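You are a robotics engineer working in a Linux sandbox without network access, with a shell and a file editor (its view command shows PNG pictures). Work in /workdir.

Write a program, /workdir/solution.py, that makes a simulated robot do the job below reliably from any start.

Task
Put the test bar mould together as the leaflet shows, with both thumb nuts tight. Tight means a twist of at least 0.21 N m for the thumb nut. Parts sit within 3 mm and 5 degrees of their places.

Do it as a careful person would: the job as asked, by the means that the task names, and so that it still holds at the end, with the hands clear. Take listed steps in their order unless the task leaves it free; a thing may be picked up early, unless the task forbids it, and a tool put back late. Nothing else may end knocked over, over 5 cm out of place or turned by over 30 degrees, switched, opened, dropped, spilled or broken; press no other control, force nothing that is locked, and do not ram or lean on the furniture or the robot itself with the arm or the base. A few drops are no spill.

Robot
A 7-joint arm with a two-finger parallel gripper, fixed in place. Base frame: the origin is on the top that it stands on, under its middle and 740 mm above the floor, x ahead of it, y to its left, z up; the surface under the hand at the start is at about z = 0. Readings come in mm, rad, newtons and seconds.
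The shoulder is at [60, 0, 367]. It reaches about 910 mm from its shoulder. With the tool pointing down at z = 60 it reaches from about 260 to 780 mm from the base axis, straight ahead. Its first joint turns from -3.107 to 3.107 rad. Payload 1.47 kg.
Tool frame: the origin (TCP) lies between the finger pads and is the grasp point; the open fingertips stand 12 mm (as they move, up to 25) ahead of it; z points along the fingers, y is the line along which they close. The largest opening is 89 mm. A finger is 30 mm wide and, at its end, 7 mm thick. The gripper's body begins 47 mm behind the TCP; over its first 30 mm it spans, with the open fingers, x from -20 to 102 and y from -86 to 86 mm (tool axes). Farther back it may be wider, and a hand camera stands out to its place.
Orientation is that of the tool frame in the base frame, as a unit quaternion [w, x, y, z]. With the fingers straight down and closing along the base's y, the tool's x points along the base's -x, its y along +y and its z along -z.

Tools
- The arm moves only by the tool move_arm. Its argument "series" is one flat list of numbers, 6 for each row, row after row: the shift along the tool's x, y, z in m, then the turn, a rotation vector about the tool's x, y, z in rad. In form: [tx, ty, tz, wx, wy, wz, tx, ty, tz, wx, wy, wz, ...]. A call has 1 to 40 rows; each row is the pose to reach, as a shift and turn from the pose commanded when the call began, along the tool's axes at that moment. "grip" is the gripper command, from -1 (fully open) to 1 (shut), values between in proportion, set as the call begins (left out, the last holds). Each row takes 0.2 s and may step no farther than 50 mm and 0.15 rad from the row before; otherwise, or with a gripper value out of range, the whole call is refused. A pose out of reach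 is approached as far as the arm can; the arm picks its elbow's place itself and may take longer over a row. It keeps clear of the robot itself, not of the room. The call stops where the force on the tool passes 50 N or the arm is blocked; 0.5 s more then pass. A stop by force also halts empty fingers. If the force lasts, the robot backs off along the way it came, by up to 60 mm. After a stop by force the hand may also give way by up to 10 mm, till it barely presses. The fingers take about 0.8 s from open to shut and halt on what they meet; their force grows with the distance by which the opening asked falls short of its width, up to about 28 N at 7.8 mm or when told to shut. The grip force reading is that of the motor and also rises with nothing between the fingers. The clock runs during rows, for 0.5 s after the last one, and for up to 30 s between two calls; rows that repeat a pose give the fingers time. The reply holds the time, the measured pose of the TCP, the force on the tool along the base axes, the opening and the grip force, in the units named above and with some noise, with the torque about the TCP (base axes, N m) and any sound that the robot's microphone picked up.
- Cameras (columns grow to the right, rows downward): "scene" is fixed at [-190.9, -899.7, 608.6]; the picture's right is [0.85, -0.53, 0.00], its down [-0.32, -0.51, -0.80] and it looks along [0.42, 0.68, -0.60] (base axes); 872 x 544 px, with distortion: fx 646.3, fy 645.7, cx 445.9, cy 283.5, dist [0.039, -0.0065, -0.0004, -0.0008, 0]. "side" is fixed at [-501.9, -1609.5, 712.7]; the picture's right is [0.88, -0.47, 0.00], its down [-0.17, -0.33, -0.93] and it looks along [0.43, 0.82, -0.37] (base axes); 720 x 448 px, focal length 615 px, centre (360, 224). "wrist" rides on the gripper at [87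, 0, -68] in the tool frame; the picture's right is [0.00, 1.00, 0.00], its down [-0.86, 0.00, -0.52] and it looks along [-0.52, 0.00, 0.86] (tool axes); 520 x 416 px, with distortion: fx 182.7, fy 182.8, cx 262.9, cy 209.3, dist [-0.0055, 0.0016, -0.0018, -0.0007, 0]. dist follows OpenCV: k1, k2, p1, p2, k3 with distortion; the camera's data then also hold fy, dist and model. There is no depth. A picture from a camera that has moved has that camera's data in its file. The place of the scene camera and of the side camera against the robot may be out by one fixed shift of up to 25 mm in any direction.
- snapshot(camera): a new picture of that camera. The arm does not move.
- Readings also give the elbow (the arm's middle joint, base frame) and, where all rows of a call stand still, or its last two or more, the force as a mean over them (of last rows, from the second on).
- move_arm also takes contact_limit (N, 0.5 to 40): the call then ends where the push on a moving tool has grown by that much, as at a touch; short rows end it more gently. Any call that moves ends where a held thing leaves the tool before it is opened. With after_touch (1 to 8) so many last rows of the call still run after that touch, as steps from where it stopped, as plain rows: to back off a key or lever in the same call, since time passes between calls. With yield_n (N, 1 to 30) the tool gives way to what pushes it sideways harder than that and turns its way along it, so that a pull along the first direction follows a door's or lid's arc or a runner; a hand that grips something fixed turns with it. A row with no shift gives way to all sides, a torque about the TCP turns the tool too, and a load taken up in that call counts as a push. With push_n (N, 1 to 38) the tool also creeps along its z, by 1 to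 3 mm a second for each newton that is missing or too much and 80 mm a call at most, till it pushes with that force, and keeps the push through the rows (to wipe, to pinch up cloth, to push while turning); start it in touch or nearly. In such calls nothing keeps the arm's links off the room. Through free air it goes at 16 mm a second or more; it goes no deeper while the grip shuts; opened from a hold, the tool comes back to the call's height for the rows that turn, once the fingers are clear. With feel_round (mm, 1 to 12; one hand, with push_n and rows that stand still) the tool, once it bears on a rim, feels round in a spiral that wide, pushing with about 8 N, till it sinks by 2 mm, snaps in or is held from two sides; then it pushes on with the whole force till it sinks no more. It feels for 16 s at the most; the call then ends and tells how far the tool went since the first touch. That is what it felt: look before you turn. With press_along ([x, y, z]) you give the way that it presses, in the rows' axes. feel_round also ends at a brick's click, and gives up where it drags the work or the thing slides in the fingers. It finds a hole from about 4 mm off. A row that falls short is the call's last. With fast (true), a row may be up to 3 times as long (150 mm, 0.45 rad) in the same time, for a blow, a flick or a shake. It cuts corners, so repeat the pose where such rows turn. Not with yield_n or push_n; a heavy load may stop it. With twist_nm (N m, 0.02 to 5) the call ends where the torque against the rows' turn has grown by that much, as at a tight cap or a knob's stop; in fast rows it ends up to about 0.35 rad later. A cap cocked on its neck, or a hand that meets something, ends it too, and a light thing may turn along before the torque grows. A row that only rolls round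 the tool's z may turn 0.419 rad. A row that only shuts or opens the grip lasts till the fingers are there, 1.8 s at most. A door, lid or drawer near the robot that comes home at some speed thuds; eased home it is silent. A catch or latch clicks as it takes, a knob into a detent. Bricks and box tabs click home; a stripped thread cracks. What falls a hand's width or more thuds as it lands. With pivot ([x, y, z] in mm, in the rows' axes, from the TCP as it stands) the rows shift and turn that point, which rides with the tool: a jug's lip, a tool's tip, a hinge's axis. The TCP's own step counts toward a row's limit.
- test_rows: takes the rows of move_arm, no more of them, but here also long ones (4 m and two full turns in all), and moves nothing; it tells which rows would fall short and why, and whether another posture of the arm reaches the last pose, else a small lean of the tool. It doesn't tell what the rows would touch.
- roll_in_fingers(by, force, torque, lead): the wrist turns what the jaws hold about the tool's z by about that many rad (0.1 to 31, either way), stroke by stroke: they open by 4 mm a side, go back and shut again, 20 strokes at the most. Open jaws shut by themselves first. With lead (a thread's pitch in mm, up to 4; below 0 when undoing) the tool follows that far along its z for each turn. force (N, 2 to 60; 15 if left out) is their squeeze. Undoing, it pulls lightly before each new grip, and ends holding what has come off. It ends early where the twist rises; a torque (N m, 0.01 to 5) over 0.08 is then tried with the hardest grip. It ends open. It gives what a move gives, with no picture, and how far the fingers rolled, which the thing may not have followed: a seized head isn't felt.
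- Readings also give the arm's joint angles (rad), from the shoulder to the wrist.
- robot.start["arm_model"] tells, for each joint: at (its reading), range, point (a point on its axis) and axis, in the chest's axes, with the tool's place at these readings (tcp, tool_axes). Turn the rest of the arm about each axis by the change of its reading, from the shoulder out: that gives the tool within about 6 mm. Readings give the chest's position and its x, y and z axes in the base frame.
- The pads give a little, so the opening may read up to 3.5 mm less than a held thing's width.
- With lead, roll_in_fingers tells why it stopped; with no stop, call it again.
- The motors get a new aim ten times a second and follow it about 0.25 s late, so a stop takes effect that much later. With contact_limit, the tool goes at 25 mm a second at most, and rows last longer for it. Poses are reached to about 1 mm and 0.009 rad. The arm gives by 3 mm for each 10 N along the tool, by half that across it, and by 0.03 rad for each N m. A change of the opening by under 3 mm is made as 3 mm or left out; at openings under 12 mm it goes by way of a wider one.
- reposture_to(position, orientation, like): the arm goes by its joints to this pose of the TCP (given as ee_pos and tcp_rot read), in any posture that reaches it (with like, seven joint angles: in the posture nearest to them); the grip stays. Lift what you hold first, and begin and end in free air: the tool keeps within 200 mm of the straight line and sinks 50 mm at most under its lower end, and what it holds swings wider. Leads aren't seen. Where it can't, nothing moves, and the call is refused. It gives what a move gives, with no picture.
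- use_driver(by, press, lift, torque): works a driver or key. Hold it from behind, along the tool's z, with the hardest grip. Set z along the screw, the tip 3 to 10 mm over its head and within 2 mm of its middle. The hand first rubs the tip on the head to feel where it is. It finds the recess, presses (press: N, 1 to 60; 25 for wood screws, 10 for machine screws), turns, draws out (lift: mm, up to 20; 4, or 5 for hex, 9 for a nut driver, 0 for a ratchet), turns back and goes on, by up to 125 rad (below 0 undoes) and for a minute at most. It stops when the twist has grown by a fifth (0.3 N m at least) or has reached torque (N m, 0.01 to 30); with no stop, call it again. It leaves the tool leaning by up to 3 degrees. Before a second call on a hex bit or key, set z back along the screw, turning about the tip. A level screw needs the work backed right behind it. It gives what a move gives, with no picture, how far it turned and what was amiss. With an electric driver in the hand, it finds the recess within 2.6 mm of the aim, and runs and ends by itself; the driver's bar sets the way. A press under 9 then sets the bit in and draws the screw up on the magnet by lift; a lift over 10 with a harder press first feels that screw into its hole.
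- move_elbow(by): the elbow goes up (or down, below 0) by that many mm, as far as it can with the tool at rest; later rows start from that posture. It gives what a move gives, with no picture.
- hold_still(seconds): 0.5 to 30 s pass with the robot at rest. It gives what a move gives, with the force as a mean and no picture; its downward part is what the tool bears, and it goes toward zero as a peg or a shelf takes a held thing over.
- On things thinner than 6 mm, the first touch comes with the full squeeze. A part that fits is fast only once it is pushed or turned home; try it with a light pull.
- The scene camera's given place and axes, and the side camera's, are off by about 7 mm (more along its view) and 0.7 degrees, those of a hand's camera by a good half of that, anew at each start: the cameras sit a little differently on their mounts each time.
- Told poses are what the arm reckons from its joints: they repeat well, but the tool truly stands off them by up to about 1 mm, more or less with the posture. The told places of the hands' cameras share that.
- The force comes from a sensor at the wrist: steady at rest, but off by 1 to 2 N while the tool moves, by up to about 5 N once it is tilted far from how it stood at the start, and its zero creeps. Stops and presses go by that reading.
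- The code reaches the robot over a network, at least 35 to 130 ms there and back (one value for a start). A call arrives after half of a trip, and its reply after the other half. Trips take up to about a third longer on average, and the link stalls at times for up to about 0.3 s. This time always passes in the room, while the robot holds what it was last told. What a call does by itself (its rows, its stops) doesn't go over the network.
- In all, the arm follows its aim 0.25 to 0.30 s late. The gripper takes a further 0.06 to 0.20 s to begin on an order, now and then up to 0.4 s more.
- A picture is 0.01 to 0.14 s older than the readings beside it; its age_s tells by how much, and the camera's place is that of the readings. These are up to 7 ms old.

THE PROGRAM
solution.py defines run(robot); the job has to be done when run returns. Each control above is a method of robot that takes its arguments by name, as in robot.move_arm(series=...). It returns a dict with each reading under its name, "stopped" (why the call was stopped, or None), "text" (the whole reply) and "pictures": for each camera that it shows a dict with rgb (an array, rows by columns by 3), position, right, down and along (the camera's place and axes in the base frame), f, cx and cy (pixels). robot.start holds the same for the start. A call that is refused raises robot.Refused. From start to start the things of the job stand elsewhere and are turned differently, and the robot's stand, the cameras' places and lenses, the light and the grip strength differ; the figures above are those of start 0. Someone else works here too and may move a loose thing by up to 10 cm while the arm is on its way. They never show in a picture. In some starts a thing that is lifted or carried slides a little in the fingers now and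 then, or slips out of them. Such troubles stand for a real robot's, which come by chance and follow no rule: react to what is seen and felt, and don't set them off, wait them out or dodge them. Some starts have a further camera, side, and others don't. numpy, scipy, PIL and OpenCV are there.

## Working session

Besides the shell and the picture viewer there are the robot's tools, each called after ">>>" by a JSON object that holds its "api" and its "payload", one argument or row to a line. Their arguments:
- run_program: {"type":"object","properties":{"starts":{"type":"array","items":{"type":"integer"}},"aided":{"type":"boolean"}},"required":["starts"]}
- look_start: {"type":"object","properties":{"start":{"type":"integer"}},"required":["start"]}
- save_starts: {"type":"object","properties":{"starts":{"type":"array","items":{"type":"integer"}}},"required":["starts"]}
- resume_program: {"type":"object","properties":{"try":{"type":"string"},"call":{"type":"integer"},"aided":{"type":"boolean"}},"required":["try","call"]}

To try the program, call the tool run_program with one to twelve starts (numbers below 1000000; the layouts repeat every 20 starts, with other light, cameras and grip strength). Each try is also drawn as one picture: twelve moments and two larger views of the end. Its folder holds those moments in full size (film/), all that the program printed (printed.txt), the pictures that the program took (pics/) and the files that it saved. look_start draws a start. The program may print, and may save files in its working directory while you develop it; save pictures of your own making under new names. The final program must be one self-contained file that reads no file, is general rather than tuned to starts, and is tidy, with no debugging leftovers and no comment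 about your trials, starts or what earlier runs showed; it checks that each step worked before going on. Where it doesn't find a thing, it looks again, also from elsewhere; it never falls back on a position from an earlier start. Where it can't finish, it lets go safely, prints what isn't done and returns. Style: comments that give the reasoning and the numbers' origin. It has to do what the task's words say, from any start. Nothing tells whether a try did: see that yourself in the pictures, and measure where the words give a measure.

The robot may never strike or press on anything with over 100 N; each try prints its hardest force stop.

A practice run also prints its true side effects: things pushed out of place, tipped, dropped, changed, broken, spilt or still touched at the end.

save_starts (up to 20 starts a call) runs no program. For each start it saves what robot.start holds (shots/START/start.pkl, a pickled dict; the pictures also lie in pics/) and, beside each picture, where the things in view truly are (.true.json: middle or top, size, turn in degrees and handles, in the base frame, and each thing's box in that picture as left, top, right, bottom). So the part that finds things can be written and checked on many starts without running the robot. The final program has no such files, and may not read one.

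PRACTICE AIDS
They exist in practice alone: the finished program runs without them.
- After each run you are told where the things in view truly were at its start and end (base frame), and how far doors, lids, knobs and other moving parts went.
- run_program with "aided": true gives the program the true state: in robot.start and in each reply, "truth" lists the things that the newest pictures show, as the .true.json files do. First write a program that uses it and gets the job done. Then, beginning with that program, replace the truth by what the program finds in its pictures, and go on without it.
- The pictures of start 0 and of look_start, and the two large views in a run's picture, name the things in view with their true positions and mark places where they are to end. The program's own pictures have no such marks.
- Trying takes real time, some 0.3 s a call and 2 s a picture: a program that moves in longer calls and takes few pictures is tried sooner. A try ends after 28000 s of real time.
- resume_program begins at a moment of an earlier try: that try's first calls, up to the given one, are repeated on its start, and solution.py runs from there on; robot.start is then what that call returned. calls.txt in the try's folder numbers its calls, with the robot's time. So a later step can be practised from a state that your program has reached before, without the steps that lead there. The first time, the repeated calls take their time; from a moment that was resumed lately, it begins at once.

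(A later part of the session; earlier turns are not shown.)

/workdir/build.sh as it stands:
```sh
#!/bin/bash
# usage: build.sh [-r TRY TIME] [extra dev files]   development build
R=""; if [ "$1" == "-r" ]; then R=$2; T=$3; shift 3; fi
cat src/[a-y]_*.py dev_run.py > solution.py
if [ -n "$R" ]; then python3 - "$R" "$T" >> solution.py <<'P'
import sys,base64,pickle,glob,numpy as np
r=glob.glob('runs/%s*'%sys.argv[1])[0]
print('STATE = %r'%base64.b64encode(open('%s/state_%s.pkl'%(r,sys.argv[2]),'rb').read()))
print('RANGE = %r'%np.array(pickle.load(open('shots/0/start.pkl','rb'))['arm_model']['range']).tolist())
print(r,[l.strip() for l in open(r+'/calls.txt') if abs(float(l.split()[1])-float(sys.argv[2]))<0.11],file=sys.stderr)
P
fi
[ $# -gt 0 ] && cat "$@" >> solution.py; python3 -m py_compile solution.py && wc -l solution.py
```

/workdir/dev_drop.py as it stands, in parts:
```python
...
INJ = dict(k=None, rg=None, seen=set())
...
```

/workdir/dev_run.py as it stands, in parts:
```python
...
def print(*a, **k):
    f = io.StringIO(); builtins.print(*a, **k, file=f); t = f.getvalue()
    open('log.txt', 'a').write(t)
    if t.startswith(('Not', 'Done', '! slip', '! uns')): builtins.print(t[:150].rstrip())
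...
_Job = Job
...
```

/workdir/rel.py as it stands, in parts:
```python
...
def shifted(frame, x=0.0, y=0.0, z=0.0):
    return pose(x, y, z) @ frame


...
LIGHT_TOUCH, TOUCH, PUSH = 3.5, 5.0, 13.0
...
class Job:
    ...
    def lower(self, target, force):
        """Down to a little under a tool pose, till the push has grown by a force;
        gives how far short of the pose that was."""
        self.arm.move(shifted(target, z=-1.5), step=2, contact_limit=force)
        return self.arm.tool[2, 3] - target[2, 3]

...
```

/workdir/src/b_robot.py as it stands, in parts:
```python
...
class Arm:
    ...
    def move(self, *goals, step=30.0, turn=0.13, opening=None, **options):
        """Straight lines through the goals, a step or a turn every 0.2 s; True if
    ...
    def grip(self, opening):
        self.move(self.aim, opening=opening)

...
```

>>> {"api": "run_program", "payload": {
  "starts": [101,102,104,106,107,110,114,117,121,126,134,137],
  "aided": true
}}

```text
start 101: the program ran to its end; ended at 1033 s after 673 calls; force stops 0; side effects: none; picture: runs/050_start101/film.png
truly, at the start (base frame, mm): slotted end bar middle [186.0, 310.0, 11.0], turned -85.0 degrees; clamp strap middle [159.0, 467.0, 5.0], turned -90.0 degrees; slotted end bar middle [251.0, 387.0, 11.0], turned -96.0 degrees; clamp strap middle [171.0, 535.0, 5.0], turned -101.0 degrees; divider strip middle [234.0, -84.0, 23.0], turned -101.0 degrees; divider strip middle [265.0, -91.0, 23.0], turned -101.0 degrees; divider strip middle [296.0, -97.0, 23.0], turned -101.0 degrees; divider strip middle [328.0, -103.0, 23.0], turned -101.0 degrees; divider strip middle [359.0, -110.0, 23.0], turned -101.0 degrees; stop block middle [163.0, -212.0, 19.0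], turned -99.0 degrees; stop block middle [139.0, -153.0, 19.0], turned -91.0 degrees; stop block middle [267.0, -203.0, 19.0], turned -54.0 degrees; thumb nut middle [84.0, -198.0, 9.0], turned -54.0 degrees; thumb nut middle [332.0, -281.0, 9.0], turned -67.0 degrees; mould base plate middle [240.0, 150.0, 33.0], turned -90.0 degrees; leaflet middle [493.0, 218.0, 133.0], turned -99.0 degrees
truly, at the end (base frame, mm): slotted end bar middle [240.0, 228.0, 29.0], turned 90.0 degrees; clamp strap middle [240.0, 228.0, 45.0], turned 90.0 degrees; slotted end bar middle [239.0, 73.0, 29.0], turned -90.0 degrees; clamp strap middle [239.0, 74.0, 45.0], turned -90.0 degrees; divider strip middle [292.0, 149.0, 29.0], turned 90.0 degrees; divider strip middle [265.0, 150.0, 29.0], turned 90.0 degrees; divider strip middle [240.0, 151.0, 29.0], turned 90.0 degrees; divider strip middle [214.0, 150.0, 29.0], turned 90.0 degrees; divider strip middle [188.0, 151.0, 29.0], turned 90.0 degrees; stop block middle [202.0, 110.0, 37.0], turned 0.0 degrees; stop block middle [252.0, 161.0, 37.0], turned 0.0 degrees; stop block middle [227.0, 136.0, 37.0], turned 0.0 degrees; thumb nut middle [240.0, 227.0, 59.0], turned -36.0 degrees; thumb nut middle [240.0, 73.0, 59.0], turned -8.0 degrees; mould base plate middle [240.0, 150.0, 33.0], turned -90.0 degrees; leaflet middle [493.0, 218.0, 133.0], turned -99.0 degrees
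Done: the mould is together and both thumb nuts are tight.

start 102: the program ran to its end; ended at 996 s after 664 calls; force stops 0; side effects: none; picture: runs/050_start102/film.png
truly, at the start (base frame, mm): slotted end bar middle [344.0, 231.0, 11.0], turned -87.0 degrees; clamp strap middle [352.0, 356.0, 5.0], turned -79.0 degrees; slotted end bar middle [171.0, 287.0, 11.0], turned -71.0 degrees; clamp strap middle [141.0, 416.0, 5.0], turned -82.0 degrees; divider strip middle [89.0, -215.0, 23.0], turned -68.0 degrees; divider strip middle [119.0, -203.0, 23.0], turned -68.0 degrees; divider strip middle [148.0, -191.0, 23.0], turned -68.0 degrees; divider strip middle [178.0, -179.0, 23.0], turned -68.0 degrees; divider strip middle [208.0, -168.0, 23.0], turned -68.0 degrees; stop block middle [134.0, -332.0, 19.0], turned -118.0 degrees; stop block middle [181.0, -322.0, 19.0], turned -92.0 degrees; stop block middle [356.0, -236.0, 19.0], turned -66.0 degrees; thumb nut middle [84.0, -352.0, 9.0], turned -97.0 degrees; thumb nut middle [369.0, -337.0, 9.0], turned -90.0 degrees; divider holder middle [148.0, -191.0, 10.0], turned -68.0 degrees
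truly, at the end (base frame, mm): slotted end bar middle [240.0, -28.0, 29.0], turned -90.0 degrees; clamp strap middle [240.0, -27.0, 45.0], turned -89.0 degrees; slotted end bar middle [239.0, 128.0, 29.0], turned 90.0 degrees; clamp strap middle [240.0, 127.0, 45.0], turned -90.0 degrees; divider strip middle [214.0, 50.0, 29.0], turned 90.0 degrees; divider strip middle [291.0, 49.0, 29.0], turned 90.0 degrees; divider strip middle [265.0, 51.0, 29.0], turned 90.0 degrees; divider strip middle [239.0, 50.0, 29.0], turned 91.0 degrees; divider strip middle [188.0, 51.0, 29.0], turned 90.0 degrees; stop block middle [253.0, 60.0, 37.0], turned 0.0 degrees; stop block middle [227.0, 35.0, 37.0], turned 0.0 degrees; stop block middle [201.0, 10.0, 37.0], turned 0.0 degrees; thumb nut middle [239.0, 127.0, 59.0], turned -18.0 degrees; thumb nut middle [240.0, -27.0, 59.0], turned -89.0 degrees; mould base plate middle [239.0, 50.0, 33.0], turned -90.0 degrees; leaflet middle [587.0, 104.0, 133.0], turned -85.0 degrees
Done: the mould is together and both thumb nuts are tight.

start 104: the program ran to its end; ended at 966 s after 675 calls; force stops 0; side effects: none; picture: runs/050_start104/film.png
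truly, at the start (base frame, mm): slotted end bar middle [312.0, 6.0, 11.0], turned -101.0 degrees; clamp strap middle [214.0, 175.0, 5.0], turned -89.0 degrees; slotted end bar middle [241.0, 94.0, 11.0], turned -75.0 degrees; clamp strap middle [124.0, 260.0, 5.0], turned -104.0 degrees; divider strip middle [273.0, -381.0, 23.0], turned -85.0 degrees; divider strip middle [305.0, -378.0, 23.0], turned -85.0 degrees; divider strip middle [337.0, -376.0, 23.0], turned -85.0 degrees; divider strip middle [369.0, -373.0, 23.0], turned -85.0 degrees; divider strip middle [401.0, -370.0, 23.0], turned -85.0 degrees; stop block middle [153.0, -511.0, 19.0], turned -63.0 degrees; stop block middle [222.0, -522.0, 19.0], turned -99.0 degrees; stop block middle [203.0, -447.0, 19.0], turned -104.0 degrees; thumb nut middle [44.0, -527.0, 9.0], turned -123.0 degrees; thumb nut middle [331.0, -560.0, 9.0], turned -93.0 degrees; leaflet middle [561.0, -135.0, 133.0], turned -90.0 degrees; mould base plate middle [240.0, -150.0, 33.0], turned -90.0 degrees
truly, at the end (base frame, mm): slotted end bar middle [240.0, -228.0, 29.0], turned -90.0 degrees; clamp strap middle [240.0, -228.0, 45.0], turned -90.0 degrees; slotted end bar middle [241.0, -73.0, 29.0], turned 90.0 degrees; clamp strap middle [240.0, -74.0, 45.0], turned -90.0 degrees; divider strip middle [188.0, -151.0, 29.0], turned -90.0 degrees; divider strip middle [214.0, -151.0, 29.0], turned -90.0 degrees; divider strip middle [266.0, -150.0, 29.0], turned -90.0 degrees; divider strip middle [240.0, -151.0, 29.0], turned -90.0 degrees; divider strip middle [293.0, -152.0, 29.0], turned 90.0 degrees; stop block middle [201.0, -191.0, 37.0], turned -90.0 degrees; stop block middle [226.0, -166.0, 37.0], turned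 -90.0 degrees; stop block middle [253.0, -140.0, 37.0], turned -90.0 degrees; thumb nut middle [240.0, -73.0, 59.0], turned -50.0 degrees; thumb nut middle [240.0, -227.0, 59.0], turned 117.0 degrees; mould base plate middle [240.0, -150.0, 33.0], turned -90.0 degrees; leaflet middle [561.0, -135.0, 133.0], turned -90.0 degrees
Done: the mould is together and both thumb nuts are tight.

start 106: the program ran to its end; ended at 1001 s after 709 calls; force stops 0; side effects: none; picture: runs/050_start106/film.png
truly, at the start (base frame, mm): slotted end bar middle [202.0, -77.0, 11.0], turned -100.0 degrees; clamp strap middle [239.0, 72.0, 5.0], turned -95.0 degrees; slotted end bar middle [264.0, 11.0, 11.0], turned -89.0 degrees; clamp strap middle [271.0, 178.0, 5.0], turned -67.0 degrees; divider strip middle [85.0, -432.0, 23.0], turned -125.0 degrees; divider strip middle [111.0, -451.0, 23.0], turned -125.0 degrees; divider strip middle [137.0, -469.0, 23.0], turned -125.0 degrees; divider strip middle [164.0, -488.0, 23.0], turned -125.0 degrees; divider strip middle [190.0, -506.0, 23.0], turned -125.0 degrees; stop block middle [172.0, -601.0, 19.0], turned -67.0 degrees; stop block middle [354.0, -544.0, 19.0], turned -87.0 degrees; stop block middle [265.0, -477.0, 19.0], turned -102.0 degrees; thumb nut middle [193.0, -711.0, 9.0], turned -106.0 degrees; thumb nut middle [300.0, -550.0, 9.0], turned -108.0 degrees; mould base plate middle [240.0, -250.0, 33.0], turned -90.0 degrees; divider holder middle [137.0, -469.0, 10.0], turned -125.0 degrees
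truly, at the end (base frame, mm): slotted end bar middle [240.0, -172.0, 29.0], turned 90.0 degrees; clamp strap middle [240.0, -173.0, 45.0], turned -90.0 degrees; slotted end bar middle [240.0, -327.0, 29.0], turned -90.0 degrees; clamp strap middle [240.0, -327.0, 45.0], turned -90.0 degrees; divider strip middle [266.0, -248.0, 29.0], turned -90.0 degrees; divider strip middle [188.0, -251.0, 29.0], turned -90.0 degrees; divider strip middle [214.0, -251.0, 29.0], turned -90.0 degrees; divider strip middle [292.0, -250.0, 29.0], turned 90.0 degrees; divider strip middle [241.0, -251.0, 29.0], turned -90.0 degrees; stop block middle [227.0, -265.0, 37.0], turned 0.0 degrees; stop block middle [253.0, -240.0, 37.0], turned -180.0 degrees; stop block middle [201.0, -290.0, 37.0], turned 90.0 degrees; thumb nut middle [240.0, -173.0, 59.0], turned 115.0 degrees; thumb nut middle [240.0, -327.0, 59.0], turned 72.0 degrees; mould base plate middle [240.0, -250.0, 33.0], turned -90.0 degrees; leaflet middle [529.0, -119.0, 133.0], turned -94.0 degrees
! slip? move_arm 628.0 [ 299. -550.   31.] [ 299. -549.   91.] 0.0 []
Done: the mould is together and both thumb nuts are tight.

start 107: the program ran to its end; ended at 995 s after 675 calls; force stops 0; side effects: none; picture: runs/050_start107/film.png
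truly, at the start (base frame, mm): slotted end bar middle [201.0, 229.0, 11.0], turned -85.0 degrees; clamp strap middle [236.0, 371.0, 5.0], turned -82.0 degrees; slotted end bar middle [204.0, 306.0, 11.0], turned -86.0 degrees; clamp strap middle [165.0, 439.0, 5.0], turned -96.0 degrees; divider strip middle [247.0, -137.0, 23.0], turned -130.0 degrees; divider strip middle [272.0, -157.0, 23.0], turned -130.0 degrees; divider strip middle [296.0, -178.0, 23.0], turned -130.0 degrees; divider strip middle [321.0, -198.0, 23.0], turned -130.0 degrees; divider strip middle [345.0, -219.0, 23.0], turned -130.0 degrees; stop block middle [134.0, -262.0, 19.0], turned -124.0 degrees; stop block middle [121.0, -318.0, 19.0], turned -93.0 degrees; stop block middle [187.0, -319.0, 19.0], turned -94.0 degrees; thumb nut middle [107.0, -372.0, 9.0], turned -114.0 degrees; thumb nut middle [224.0, -405.0, 9.0], turned -64.0 degrees; leaflet middle [514.0, -75.0, 133.0], turned -91.0 degrees; mould base plate middle [240.0, 50.0, 33.0], turned -90.0 degrees
truly, at the end (base frame, mm): slotted end bar middle [237.0, 127.0, 29.0], turned 91.0 degrees; clamp strap middle [239.0, -28.0, 45.0], turned -89.0 degrees; slotted end bar middle [239.0, -27.0, 29.0], turned -89.0 degrees; clamp strap middle [236.0, 126.0, 45.0], turned -89.0 degrees; divider strip middle [290.0, 51.0, 29.0], turned -89.0 degrees; divider strip middle [264.0, 50.0, 29.0], turned -89.0 degrees; divider strip middle [238.0, 49.0, 29.0], turned -89.0 degrees; divider strip middle [212.0, 50.0, 29.0], turned -89.0 degrees; divider strip middle [186.0, 49.0, 29.0], turned -89.0 degrees; stop block middle [251.0, 60.0, 37.0], turned -89.0 degrees; stop block middle [200.0, 9.0, 37.0], turned 1.0 degrees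; stop block middle [225.0, 34.0, 37.0], turned 1.0 degrees; thumb nut middle [237.0, 126.0, 59.0], turned -39.0 degrees; thumb nut middle [239.0, -28.0, 59.0], turned -51.0 degrees; mould base plate middle [238.0, 49.0, 33.0], turned -89.0 degrees; leaflet middle [514.0, -75.0, 133.0], turned -91.0 degrees
Done: the mould is together and both thumb nuts are tight.

start 110: the program ran to its end; ended at 930 s after 666 calls; force stops 0; side effects: none; picture: runs/050_start110/film.png
truly, at the start (base frame, mm): slotted end bar middle [236.0, -39.0, 11.0], turned -89.0 degrees; clamp strap middle [272.0, 123.0, 5.0], turned -88.0 degrees; slotted end bar middle [193.0, 55.0, 11.0], turned -85.0 degrees; clamp strap middle [323.0, 222.0, 5.0], turned -107.0 degrees; divider strip middle [148.0, -413.0, 23.0], turned -95.0 degrees; divider strip middle [180.0, -415.0, 23.0], turned -95.0 degrees; divider strip middle [212.0, -418.0, 23.0], turned -95.0 degrees; divider strip middle [244.0, -421.0, 23.0], turned -95.0 degrees; divider strip middle [276.0, -423.0, 23.0], turned -95.0 degrees; stop block middle [178.0, -534.0, 19.0], turned -132.0 degrees; stop block middle [203.0, -579.0, 19.0], turned -92.0 degrees; stop block middle [355.0, -533.0, 19.0], turned -47.0 degrees; thumb nut middle [54.0, -580.0, 9.0], turned -117.0 degrees; thumb nut middle [157.0, -626.0, 9.0], turned -59.0 degrees; divider holder middle [212.0, -418.0, 10.0], turned -95.0 degrees
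truly, at the end (base frame, mm): slotted end bar middle [240.0, -278.0, 29.0], turned -90.0 degrees; clamp strap middle [241.0, -123.0, 45.0], turned -90.0 degrees; slotted end bar middle [240.0, -122.0, 29.0], turned 90.0 degrees; clamp strap middle [240.0, -277.0, 45.0], turned -90.0 degrees; divider strip middle [188.0, -199.0, 29.0], turned -90.0 degrees; divider strip middle [214.0, -200.0, 29.0], turned -90.0 degrees; divider strip middle [240.0, -199.0, 29.0], turned -90.0 degrees; divider strip middle [267.0, -201.0, 29.0], turned -90.0 degrees; divider strip middle [292.0, -201.0, 29.0], turned -90.0 degrees; stop block middle [253.0, -191.0, 37.0], turned 0.0 degrees; stop block middle [226.0, -216.0, 37.0], turned -90.0 degrees; stop block middle [201.0, -241.0, 37.0], turned 180.0 degrees; thumb nut middle [240.0, -277.0, 59.0], turned 82.0 degrees; thumb nut middle [240.0, -123.0, 59.0], turned -35.0 degrees; mould base plate middle [240.0, -200.0, 33.0], turned -90.0 degrees; leaflet middle [475.0, -280.0, 133.0], turned -84.0 degrees
Done: the mould is together and both thumb nuts are tight.

start 114: the program ran to its end; ended at 998 s after 661 calls; force stops 0; side effects: none; picture: runs/050_start114/film.png
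truly, at the start (base frame, mm): slotted end bar middle [212.0, 110.0, 11.0], turned -85.0 degrees; clamp strap middle [107.0, 272.0, 5.0], turned -91.0 degrees; slotted end bar middle [334.0, 211.0, 11.0], turned -87.0 degrees; clamp strap middle [279.0, 382.0, 5.0], turned -71.0 degrees; divider strip middle [97.0, -271.0, 23.0], turned -107.0 degrees; divider strip middle [128.0, -280.0, 23.0], turned -107.0 degrees; divider strip middle [158.0, -289.0, 23.0], turned -107.0 degrees; divider strip middle [189.0, -299.0, 23.0], turned -107.0 degrees; divider strip middle [220.0, -308.0, 23.0], turned -107.0 degrees; stop block middle [258.0, -451.0, 19.0], turned -131.0 degrees; stop block middle [286.0, -330.0, 19.0], turned -93.0 degrees; stop block middle [301.0, -440.0, 19.0], turned -67.0 degrees; thumb nut middle [173.0, -459.0, 9.0], turned -99.0 degrees; thumb nut middle [348.0, -448.0, 9.0], turned -67.0 degrees; divider holder middle [158.0, -289.0, 10.0], turned -107.0 degrees; leaflet middle [471.0, -172.0, 133.0], turned -94.0 degrees
truly, at the end (base frame, mm): slotted end bar middle [239.0, -128.0, 29.0], turned -91.0 degrees; clamp strap middle [238.0, -128.0, 45.0], turned -91.0 degrees; slotted end bar middle [240.0, 26.0, 29.0], turned 90.0 degrees; clamp strap middle [239.0, 26.0, 45.0], turned -91.0 degrees; divider strip middle [187.0, -51.0, 29.0], turned -91.0 degrees; divider strip middle [213.0, -51.0, 29.0], turned -91.0 degrees; divider strip middle [240.0, -51.0, 29.0], turned -91.0 degrees; divider strip middle [266.0, -52.0, 29.0], turned -91.0 degrees; divider strip middle [292.0, -51.0, 29.0], turned -91.0 degrees; stop block middle [226.0, -66.0, 37.0], turned 179.0 degrees; stop block middle [200.0, -91.0, 37.0], turned 0.0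 degrees; stop block middle [253.0, -41.0, 37.0], turned -90.0 degrees; thumb nut middle [240.0, 27.0, 59.0], turned -61.0 degrees; thumb nut middle [238.0, -127.0, 59.0], turned -49.0 degrees; mould base plate middle [239.0, -50.0, 33.0], turned -91.0 degrees; divider holder middle [157.0, -289.0, 10.0], turned -107.0 degrees
Done: the mould is together and both thumb nuts are tight.

start 117: the program ran to its end; ended at 1000 s after 666 calls; force stops 0; side effects: none; picture: runs/050_start117/film.png
truly, at the start (base frame, mm): slotted end bar middle [241.0, 296.0, 11.0], turned -97.0 degrees; clamp strap middle [239.0, 465.0, 5.0], turned -97.0 degrees; slotted end bar middle [235.0, 386.0, 11.0], turned -101.0 degrees; clamp strap middle [110.0, 551.0, 5.0], turned -80.0 degrees; divider strip middle [175.0, -78.0, 23.0], turned -72.0 degrees; divider strip middle [206.0, -68.0, 23.0], turned -72.0 degrees; divider strip middle [236.0, -58.0, 23.0], turned -72.0 degrees; divider strip middle [266.0, -48.0, 23.0], turned -72.0 degrees; divider strip middle [297.0, -38.0, 23.0], turned -72.0 degrees; stop block middle [83.0, -157.0, 19.0], turned -128.0 degrees; stop block middle [241.0, -202.0, 19.0], turned -91.0 degrees; stop block middle [287.0, -175.0, 19.0], turned -93.0 degrees; thumb nut middle [74.0, -269.0, 9.0], turned -125.0 degrees; thumb nut middle [259.0, -248.0, 9.0], turned -91.0 degrees; leaflet middle [495.0, 130.0, 133.0], turned -81.0 degrees; divider holder middle [236.0, -58.0, 10.0], turned -72.0 degrees
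truly, at the end (base frame, mm): slotted end bar middle [240.0, 228.0, 29.0], turned 90.0 degrees; clamp strap middle [240.0, 228.0, 45.0], turned 90.0 degrees; slotted end bar middle [240.0, 72.0, 29.0], turned -90.0 degrees; clamp strap middle [240.0, 74.0, 45.0], turned -90.0 degrees; divider strip middle [292.0, 151.0, 29.0], turned 90.0 degrees; divider strip middle [266.0, 151.0, 29.0], turned 90.0 degrees; divider strip middle [240.0, 149.0, 29.0], turned 90.0 degrees; divider strip middle [214.0, 149.0, 29.0], turned 90.0 degrees; divider strip middle [187.0, 150.0, 29.0], turned 90.0 degrees; stop block middle [252.0, 161.0, 37.0], turned 88.0 degrees; stop block middle [202.0, 109.0, 37.0], turned 0.0 degrees; stop block middle [227.0, 135.0, 37.0], turned 0.0 degrees; thumb nut middle [240.0, 227.0, 59.0], turned -52.0 degrees; thumb nut middle [240.0, 73.0, 59.0], turned -23.0 degrees; mould base plate middle [240.0, 150.0, 33.0], turned -90.0 degrees; leaflet middle [495.0, 130.0, 133.0], turned -81.0 degrees
Done: the mould is together and both thumb nuts are tight.

start 121: the program ran to its end; ended at 981 s after 682 calls; force stops 0; side effects: none; picture: runs/050_start121/film.png
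truly, at the start (base frame, mm): slotted end bar middle [186.0, 310.0, 11.0], turned -85.0 degrees; clamp strap middle [159.0, 467.0, 5.0], turned -90.0 degrees; slotted end bar middle [251.0, 387.0, 11.0], turned -96.0 degrees; clamp strap middle [172.0, 535.0, 5.0], turned -101.0 degrees; divider strip middle [233.0, -84.0, 23.0], turned -101.0 degrees; divider strip middle [265.0, -91.0, 23.0], turned -101.0 degrees; divider strip middle [296.0, -97.0, 23.0], turned -101.0 degrees; divider strip middle [328.0, -103.0, 23.0], turned -101.0 degrees; divider strip middle [359.0, -110.0, 23.0], turned -101.0 degrees; stop block middle [163.0, -212.0, 19.0], turned -99.0 degrees; stop block middle [139.0, -153.0, 19.0], turned -91.0 degrees; stop block middle [267.0, -203.0, 19.0], turned -54.0 degrees; thumb nut middle [84.0, -198.0, 9.0], turned -54.0 degrees; thumb nut middle [332.0, -281.0, 9.0], turned -67.0 degrees; divider holder middle [296.0, -97.0, 10.0], turned -101.0 degrees; leaflet middle [493.0, 218.0, 133.0], turned -99.0 degrees
truly, at the end (base frame, mm): slotted end bar middle [239.0, 228.0, 29.0], turned 90.0 degrees; clamp strap middle [240.0, 228.0, 45.0], turned 90.0 degrees; slotted end bar middle [239.0, 72.0, 29.0], turned -90.0 degrees; clamp strap middle [239.0, 74.0, 45.0], turned -90.0 degrees; divider strip middle [292.0, 150.0, 29.0], turned 90.0 degrees; divider strip middle [266.0, 149.0, 29.0], turned 90.0 degrees; divider strip middle [240.0, 151.0, 29.0], turned 90.0 degrees; divider strip middle [214.0, 150.0, 29.0], turned 90.0 degrees; divider strip middle [188.0, 151.0, 29.0], turned 90.0 degrees; stop block middle [227.0, 135.0, 37.0], turned 0.0 degrees; stop block middle [253.0, 159.0, 37.0], turned 0.0 degrees; stop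 block middle [202.0, 110.0, 37.0], turned 0.0 degrees; thumb nut middle [240.0, 227.0, 59.0], turned -32.0 degrees; thumb nut middle [240.0, 73.0, 59.0], turned -9.0 degrees; mould base plate middle [240.0, 150.0, 33.0], turned -90.0 degrees; leaflet middle [493.0, 218.0, 133.0], turned -99.0 degrees
Done: the mould is together and both thumb nuts are tight.

start 126: the program ran to its end; ended at 1004 s after 707 calls; force stops 0; side effects: none; picture: runs/050_start126/film.png
truly, at the start (base frame, mm): slotted end bar middle [202.0, -77.0, 11.0], turned -100.0 degrees; clamp strap middle [239.0, 72.0, 5.0], turned -95.0 degrees; slotted end bar middle [264.0, 11.0, 11.0], turned -89.0 degrees; clamp strap middle [271.0, 178.0, 5.0], turned -67.0 degrees; divider strip middle [85.0, -432.0, 23.0], turned -125.0 degrees; divider strip middle [111.0, -451.0, 23.0], turned -125.0 degrees; divider strip middle [137.0, -469.0, 23.0], turned -125.0 degrees; divider strip middle [164.0, -488.0, 23.0], turned -125.0 degrees; divider strip middle [190.0, -506.0, 23.0], turned -125.0 degrees; stop block middle [171.0, -601.0, 19.0], turned -67.0 degrees; stop block middle [354.0, -544.0, 19.0], turned -87.0 degrees; stop block middle [265.0, -477.0, 19.0], turned -102.0 degrees; thumb nut middle [192.0, -711.0, 9.0], turned -106.0 degrees; thumb nut middle [300.0, -550.0, 9.0], turned -108.0 degrees; mould base plate middle [240.0, -250.0, 33.0], turned -90.0 degrees; leaflet middle [528.0, -119.0, 133.0], turned -94.0 degrees
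truly, at the end (base frame, mm): slotted end bar middle [240.0, -327.0, 29.0], turned -90.0 degrees; clamp strap middle [238.0, -173.0, 45.0], turned -90.0 degrees; slotted end bar middle [239.0, -172.0, 29.0], turned 90.0 degrees; clamp strap middle [240.0, -327.0, 45.0], turned -90.0 degrees; divider strip middle [266.0, -248.0, 29.0], turned -90.0 degrees; divider strip middle [188.0, -251.0, 29.0], turned 90.0 degrees; divider strip middle [214.0, -251.0, 29.0], turned -90.0 degrees; divider strip middle [292.0, -250.0, 29.0], turned 90.0 degrees; divider strip middle [240.0, -249.0, 29.0], turned -90.0 degrees; stop block middle [201.0, -290.0, 37.0], turned 90.0 degrees; stop block middle [226.0, -265.0, 37.0], turned -180.0 degrees; stop block middle [252.0, -239.0, 37.0], turned -180.0 degrees; thumb nut middle [239.0, -173.0, 59.0], turned 96.0 degrees; thumb nut middle [240.0, -327.0, 59.0], turned -4.0 degrees; mould base plate middle [239.0, -250.0, 33.0], turned -90.0 degrees; leaflet middle [528.0, -119.0, 133.0], turned -94.0 degrees
! slip? move_arm 798.7 [ 192. -709.   32.] [ 192. -709.  117.] 0.0 []
Done: the mould is together and both thumb nuts are tight.

start 134: the program ran to its end; ended at 1028 s after 698 calls; force stops 0; side effects: none; picture: runs/050_start134/film.png
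truly, at the start (base frame, mm): slotted end bar middle [212.0, 110.0, 11.0], turned -85.0 degrees; slotted end bar middle [334.0, 211.0, 11.0], turned -87.0 degrees; clamp strap middle [279.0, 382.0, 5.0], turned -71.0 degrees; divider strip middle [97.0, -271.0, 23.0], turned -107.0 degrees; divider strip middle [128.0, -280.0, 23.0], turned -107.0 degrees; divider strip middle [158.0, -289.0, 23.0], turned -107.0 degrees; divider strip middle [189.0, -299.0, 23.0], turned -107.0 degrees; divider strip middle [220.0, -308.0, 23.0], turned -107.0 degrees; stop block middle [258.0, -451.0, 19.0], turned -131.0 degrees; stop block middle [286.0, -330.0, 19.0], turned -93.0 degrees; stop block middle [301.0, -440.0, 19.0], turned -67.0 degrees; thumb nut middle [173.0, -459.0, 9.0], turned -99.0 degrees; thumb nut middle [348.0, -448.0, 9.0], turned -67.0 degrees; leaflet middle [471.0, -171.0, 133.0], turned -94.0 degrees; mould base plate middle [240.0, -50.0, 33.0], turned -90.0 degrees
truly, at the end (base frame, mm): slotted end bar middle [240.0, 27.0, 29.0], turned 90.0 degrees; clamp strap middle [241.0, 27.0, 45.0], turned -90.0 degrees; slotted end bar middle [240.0, -128.0, 29.0], turned -90.0 degrees; clamp strap middle [240.0, -127.0, 45.0], turned -90.0 degrees; divider strip middle [188.0, -51.0, 29.0], turned -91.0 degrees; divider strip middle [214.0, -51.0, 29.0], turned -90.0 degrees; divider strip middle [240.0, -50.0, 29.0], turned -90.0 degrees; divider strip middle [267.0, -51.0, 29.0], turned -90.0 degrees; divider strip middle [293.0, -51.0, 29.0], turned -90.0 degrees; stop block middle [227.0, -66.0, 37.0], turned 180.0 degrees; stop block middle [201.0, -90.0, 37.0], turned 0.0 degrees; stop block middle [253.0, -41.0, 37.0], turned -90.0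 degrees; thumb nut middle [240.0, -127.0, 59.0], turned -79.0 degrees; thumb nut middle [240.0, 27.0, 59.0], turned -29.0 degrees; mould base plate middle [240.0, -50.0, 33.0], turned -90.0 degrees; leaflet middle [471.0, -171.0, 133.0], turned -94.0 degrees
Done: the mould is together and both thumb nuts are tight.

start 137: the program ran to its end; ended at 1121 s after 708 calls; force stops 0; side effects: none; picture: runs/050_start137/film.png
truly, at the start (base frame, mm): slotted end bar middle [241.0, 296.0, 11.0], turned -97.0 degrees; clamp strap middle [239.0, 465.0, 5.0], turned -97.0 degrees; slotted end bar middle [235.0, 386.0, 11.0], turned -101.0 degrees; clamp strap middle [110.0, 551.0, 5.0], turned -80.0 degrees; divider strip middle [175.0, -78.0, 23.0], turned -72.0 degrees; divider strip middle [206.0, -68.0, 23.0], turned -72.0 degrees; divider strip middle [236.0, -58.0, 23.0], turned -72.0 degrees; divider strip middle [266.0, -48.0, 23.0], turned -72.0 degrees; divider strip middle [297.0, -38.0, 23.0], turned -72.0 degrees; stop block middle [83.0, -157.0, 19.0], turned -128.0 degrees; stop block middle [241.0, -202.0, 19.0], turned -91.0 degrees; stop block middle [287.0, -175.0, 19.0], turned -93.0 degrees; thumb nut middle [74.0, -269.0, 9.0], turned -125.0 degrees; thumb nut middle [259.0, -248.0, 9.0], turned -91.0 degrees; leaflet middle [495.0, 130.0, 133.0], turned -81.0 degrees; mould base plate middle [240.0, 150.0, 33.0], turned -90.0 degrees
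truly, at the end (base frame, mm): slotted end bar middle [240.0, 228.0, 29.0], turned 90.0 degrees; clamp strap middle [239.0, 227.0, 45.0], turned -90.0 degrees; slotted end bar middle [240.0, 72.0, 29.0], turned -90.0 degrees; clamp strap middle [240.0, 73.0, 45.0], turned -90.0 degrees; divider strip middle [291.0, 151.0, 29.0], turned 90.0 degrees; divider strip middle [266.0, 150.0, 29.0], turned 90.0 degrees; divider strip middle [240.0, 149.0, 29.0], turned 90.0 degrees; divider strip middle [214.0, 149.0, 29.0], turned 90.0 degrees; divider strip middle [188.0, 151.0, 29.0], turned 90.0 degrees; stop block middle [253.0, 160.0, 37.0], turned 88.0 degrees; stop block middle [202.0, 109.0, 37.0], turned -90.0 degrees; stop block middle [227.0, 135.0, 37.0], turned -90.0 degrees; thumb nut middle [240.0, 73.0, 59.0], turned -37.0 degrees; thumb nut middle [240.0, 227.0, 59.0], turned 97.0 degrees; mould base plate middle [240.0, 150.0, 33.0], turned -90.0 degrees; leaflet middle [495.0, 130.0, 133.0], turned -81.0 degrees
Done: the mould is together and both thumb nuts are tight.
```

```bash
cd /workdir; for r in runs/050_*; do echo "$r twists: $(grep -a '^grip.*roll' $r/log.txt | awk '$NF>=0.28{printf "%s ",$NF}') | $(grep -a -o 'Trying again.*' $r/log.txt | cut -c15-60 | sort | uniq -c | tr -s ' ' | tr '\n' ';')"; done; grep -a '^grip.*roll' runs/050_start101/log.txt | cut -c1-200 | sed -n 12,20p
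```

```text
runs/050_start101 twists: 0.36 0.40  | 
runs/050_start102 twists: 0.30 0.30  | 
runs/050_start104 twists: 0.37 0.35  | 
runs/050_start106 twists: 0.29 0.28 0.52  |  1 the part has left the fingers;
runs/050_start107 twists: 0.41 0.36  | 
runs/050_start110 twists: 0.33 0.30  | 
runs/050_start114 twists: 0.34 0.30  | 
runs/050_start117 twists: 0.34 0.30  | 
runs/050_start121 twists: 0.28 0.33  | 
runs/050_start126 twists: 0.35 0.37  |  1 the fingers did not get to the end bar; 1 the part has left the fingers;
runs/050_start134 twists: 0.34 0.32  |  1 a part is no longer where it was;
runs/050_start137 twists: 0.34 0.35  |  1 the divider has shifted;
grip 27.6 [-2.4 -1.5  1.7] 0.02 roll 33.7 (241.2,72.6,78.0|-41.0) [-0.1 -6.2 -0.8] 0.03 None 0.03
grip 26.9 [-2.4 -1.8 -0.2] -0.02 roll 36.5 (240.9,72.8,78.1|-41.0) [-1.3 -4.6 -0.8] -0.02 None -0.02
grip 28.1 [-2.4 -1.2 -1.1] 0.01 roll 39.1 (240.5,73.3,77.8|-30.2) [-0.8  0.  -0.8] -0.17 stopped in row 34: the torque grew by the amount asked; the commanded pose is now the measured one 0.36
grip 27.6 [-0.5  0.1 -0.6] 0.00 roll 2.8 (240.4,227.2,77.6|-41.0) [-2.2  3.3 -1.1] 0.02 None 0.02
grip 27.1 [-0.4  0.1 -0.3] 0.02 roll 5.6 (241.1,226.8,77.2|-40.7) [ 3.2 -2.2 -0.4] 0.02 None 0.02
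grip 27.6 [-1.5  1.5  3.5] -0.03 roll 8.4 (241.1,226.9,77.9|-40.6) [ 2.4  1.1 -1.1] 0.03 None 0.03
grip 26.9 [ 0.8  1.  -0.8] -0.01 roll 11.2 (240.9,227.0,77.5|-40.7) [ 2.9  0.8 -1. ] 0.03 None 0.03
grip 27.6 [ 1.7  1.2 -1. ] 0.00 roll 14.0 (240.6,227.1,77.5|-41.1) [ 2.6  0.8 -1. ] 0.03 None 0.03
grip 26.9 [ 1.2  0.9 -0.6] 0.00 roll 16.8 (241.1,227.1,77.3|-40.3) [ 3.1  1.1 -0.9] 0.02 None 0.02
```

View /workdir/runs/050_start137/film.png

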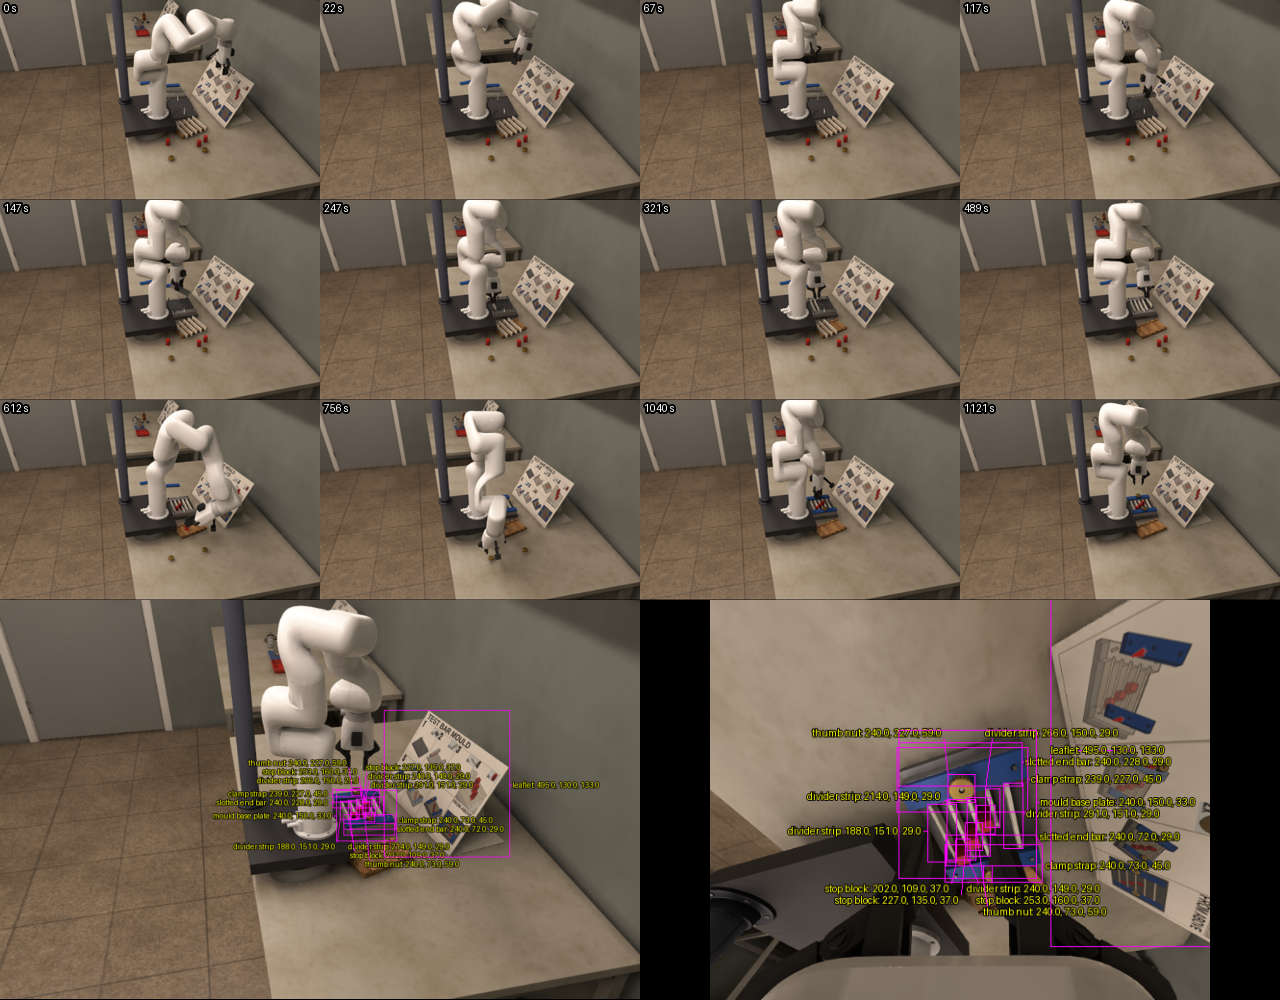

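```bash
cd /workdir && sed -i 's/0.4, 1$/0.4, 2/' dev_drop.py && cat >> dev_drop.py <<'E'
_slip_on = _Job.slip_on
def slip_on(self, at, depth):
    n = ('in', len(self.scene.placed))
    if n not in INJ['seen'] and INJ['rg'].random() < 0.2:
        INJ['seen'].add(n); target = at @ self.hold; print('inject at entry', self.held.shape.name)
        self.arm.move(shifted(target, z=depth + 4)); self.lower(shifted(target, z=depth - INJ['rg'].uniform(-4, min(15, depth - 2))), TOUCH)
        self.arm.grip(self.arm.width + 8); self.arm.grip(0)
    INJ['seen'].add(n)
    return _slip_on(self, at, depth)
_Job.slip_on = slip_on
E
grep -n SEED dev_drop.py | head -1; ./build.sh dev_drop.py
```

```text
4:P_DROP, P_TILT, SEED = {BAR: 0.15, DIVIDER: 0.25, BLOCK: 0.5, STRAP: 0.5, NUT: 0.6}, 0.4, 2
2393 solution.py
```

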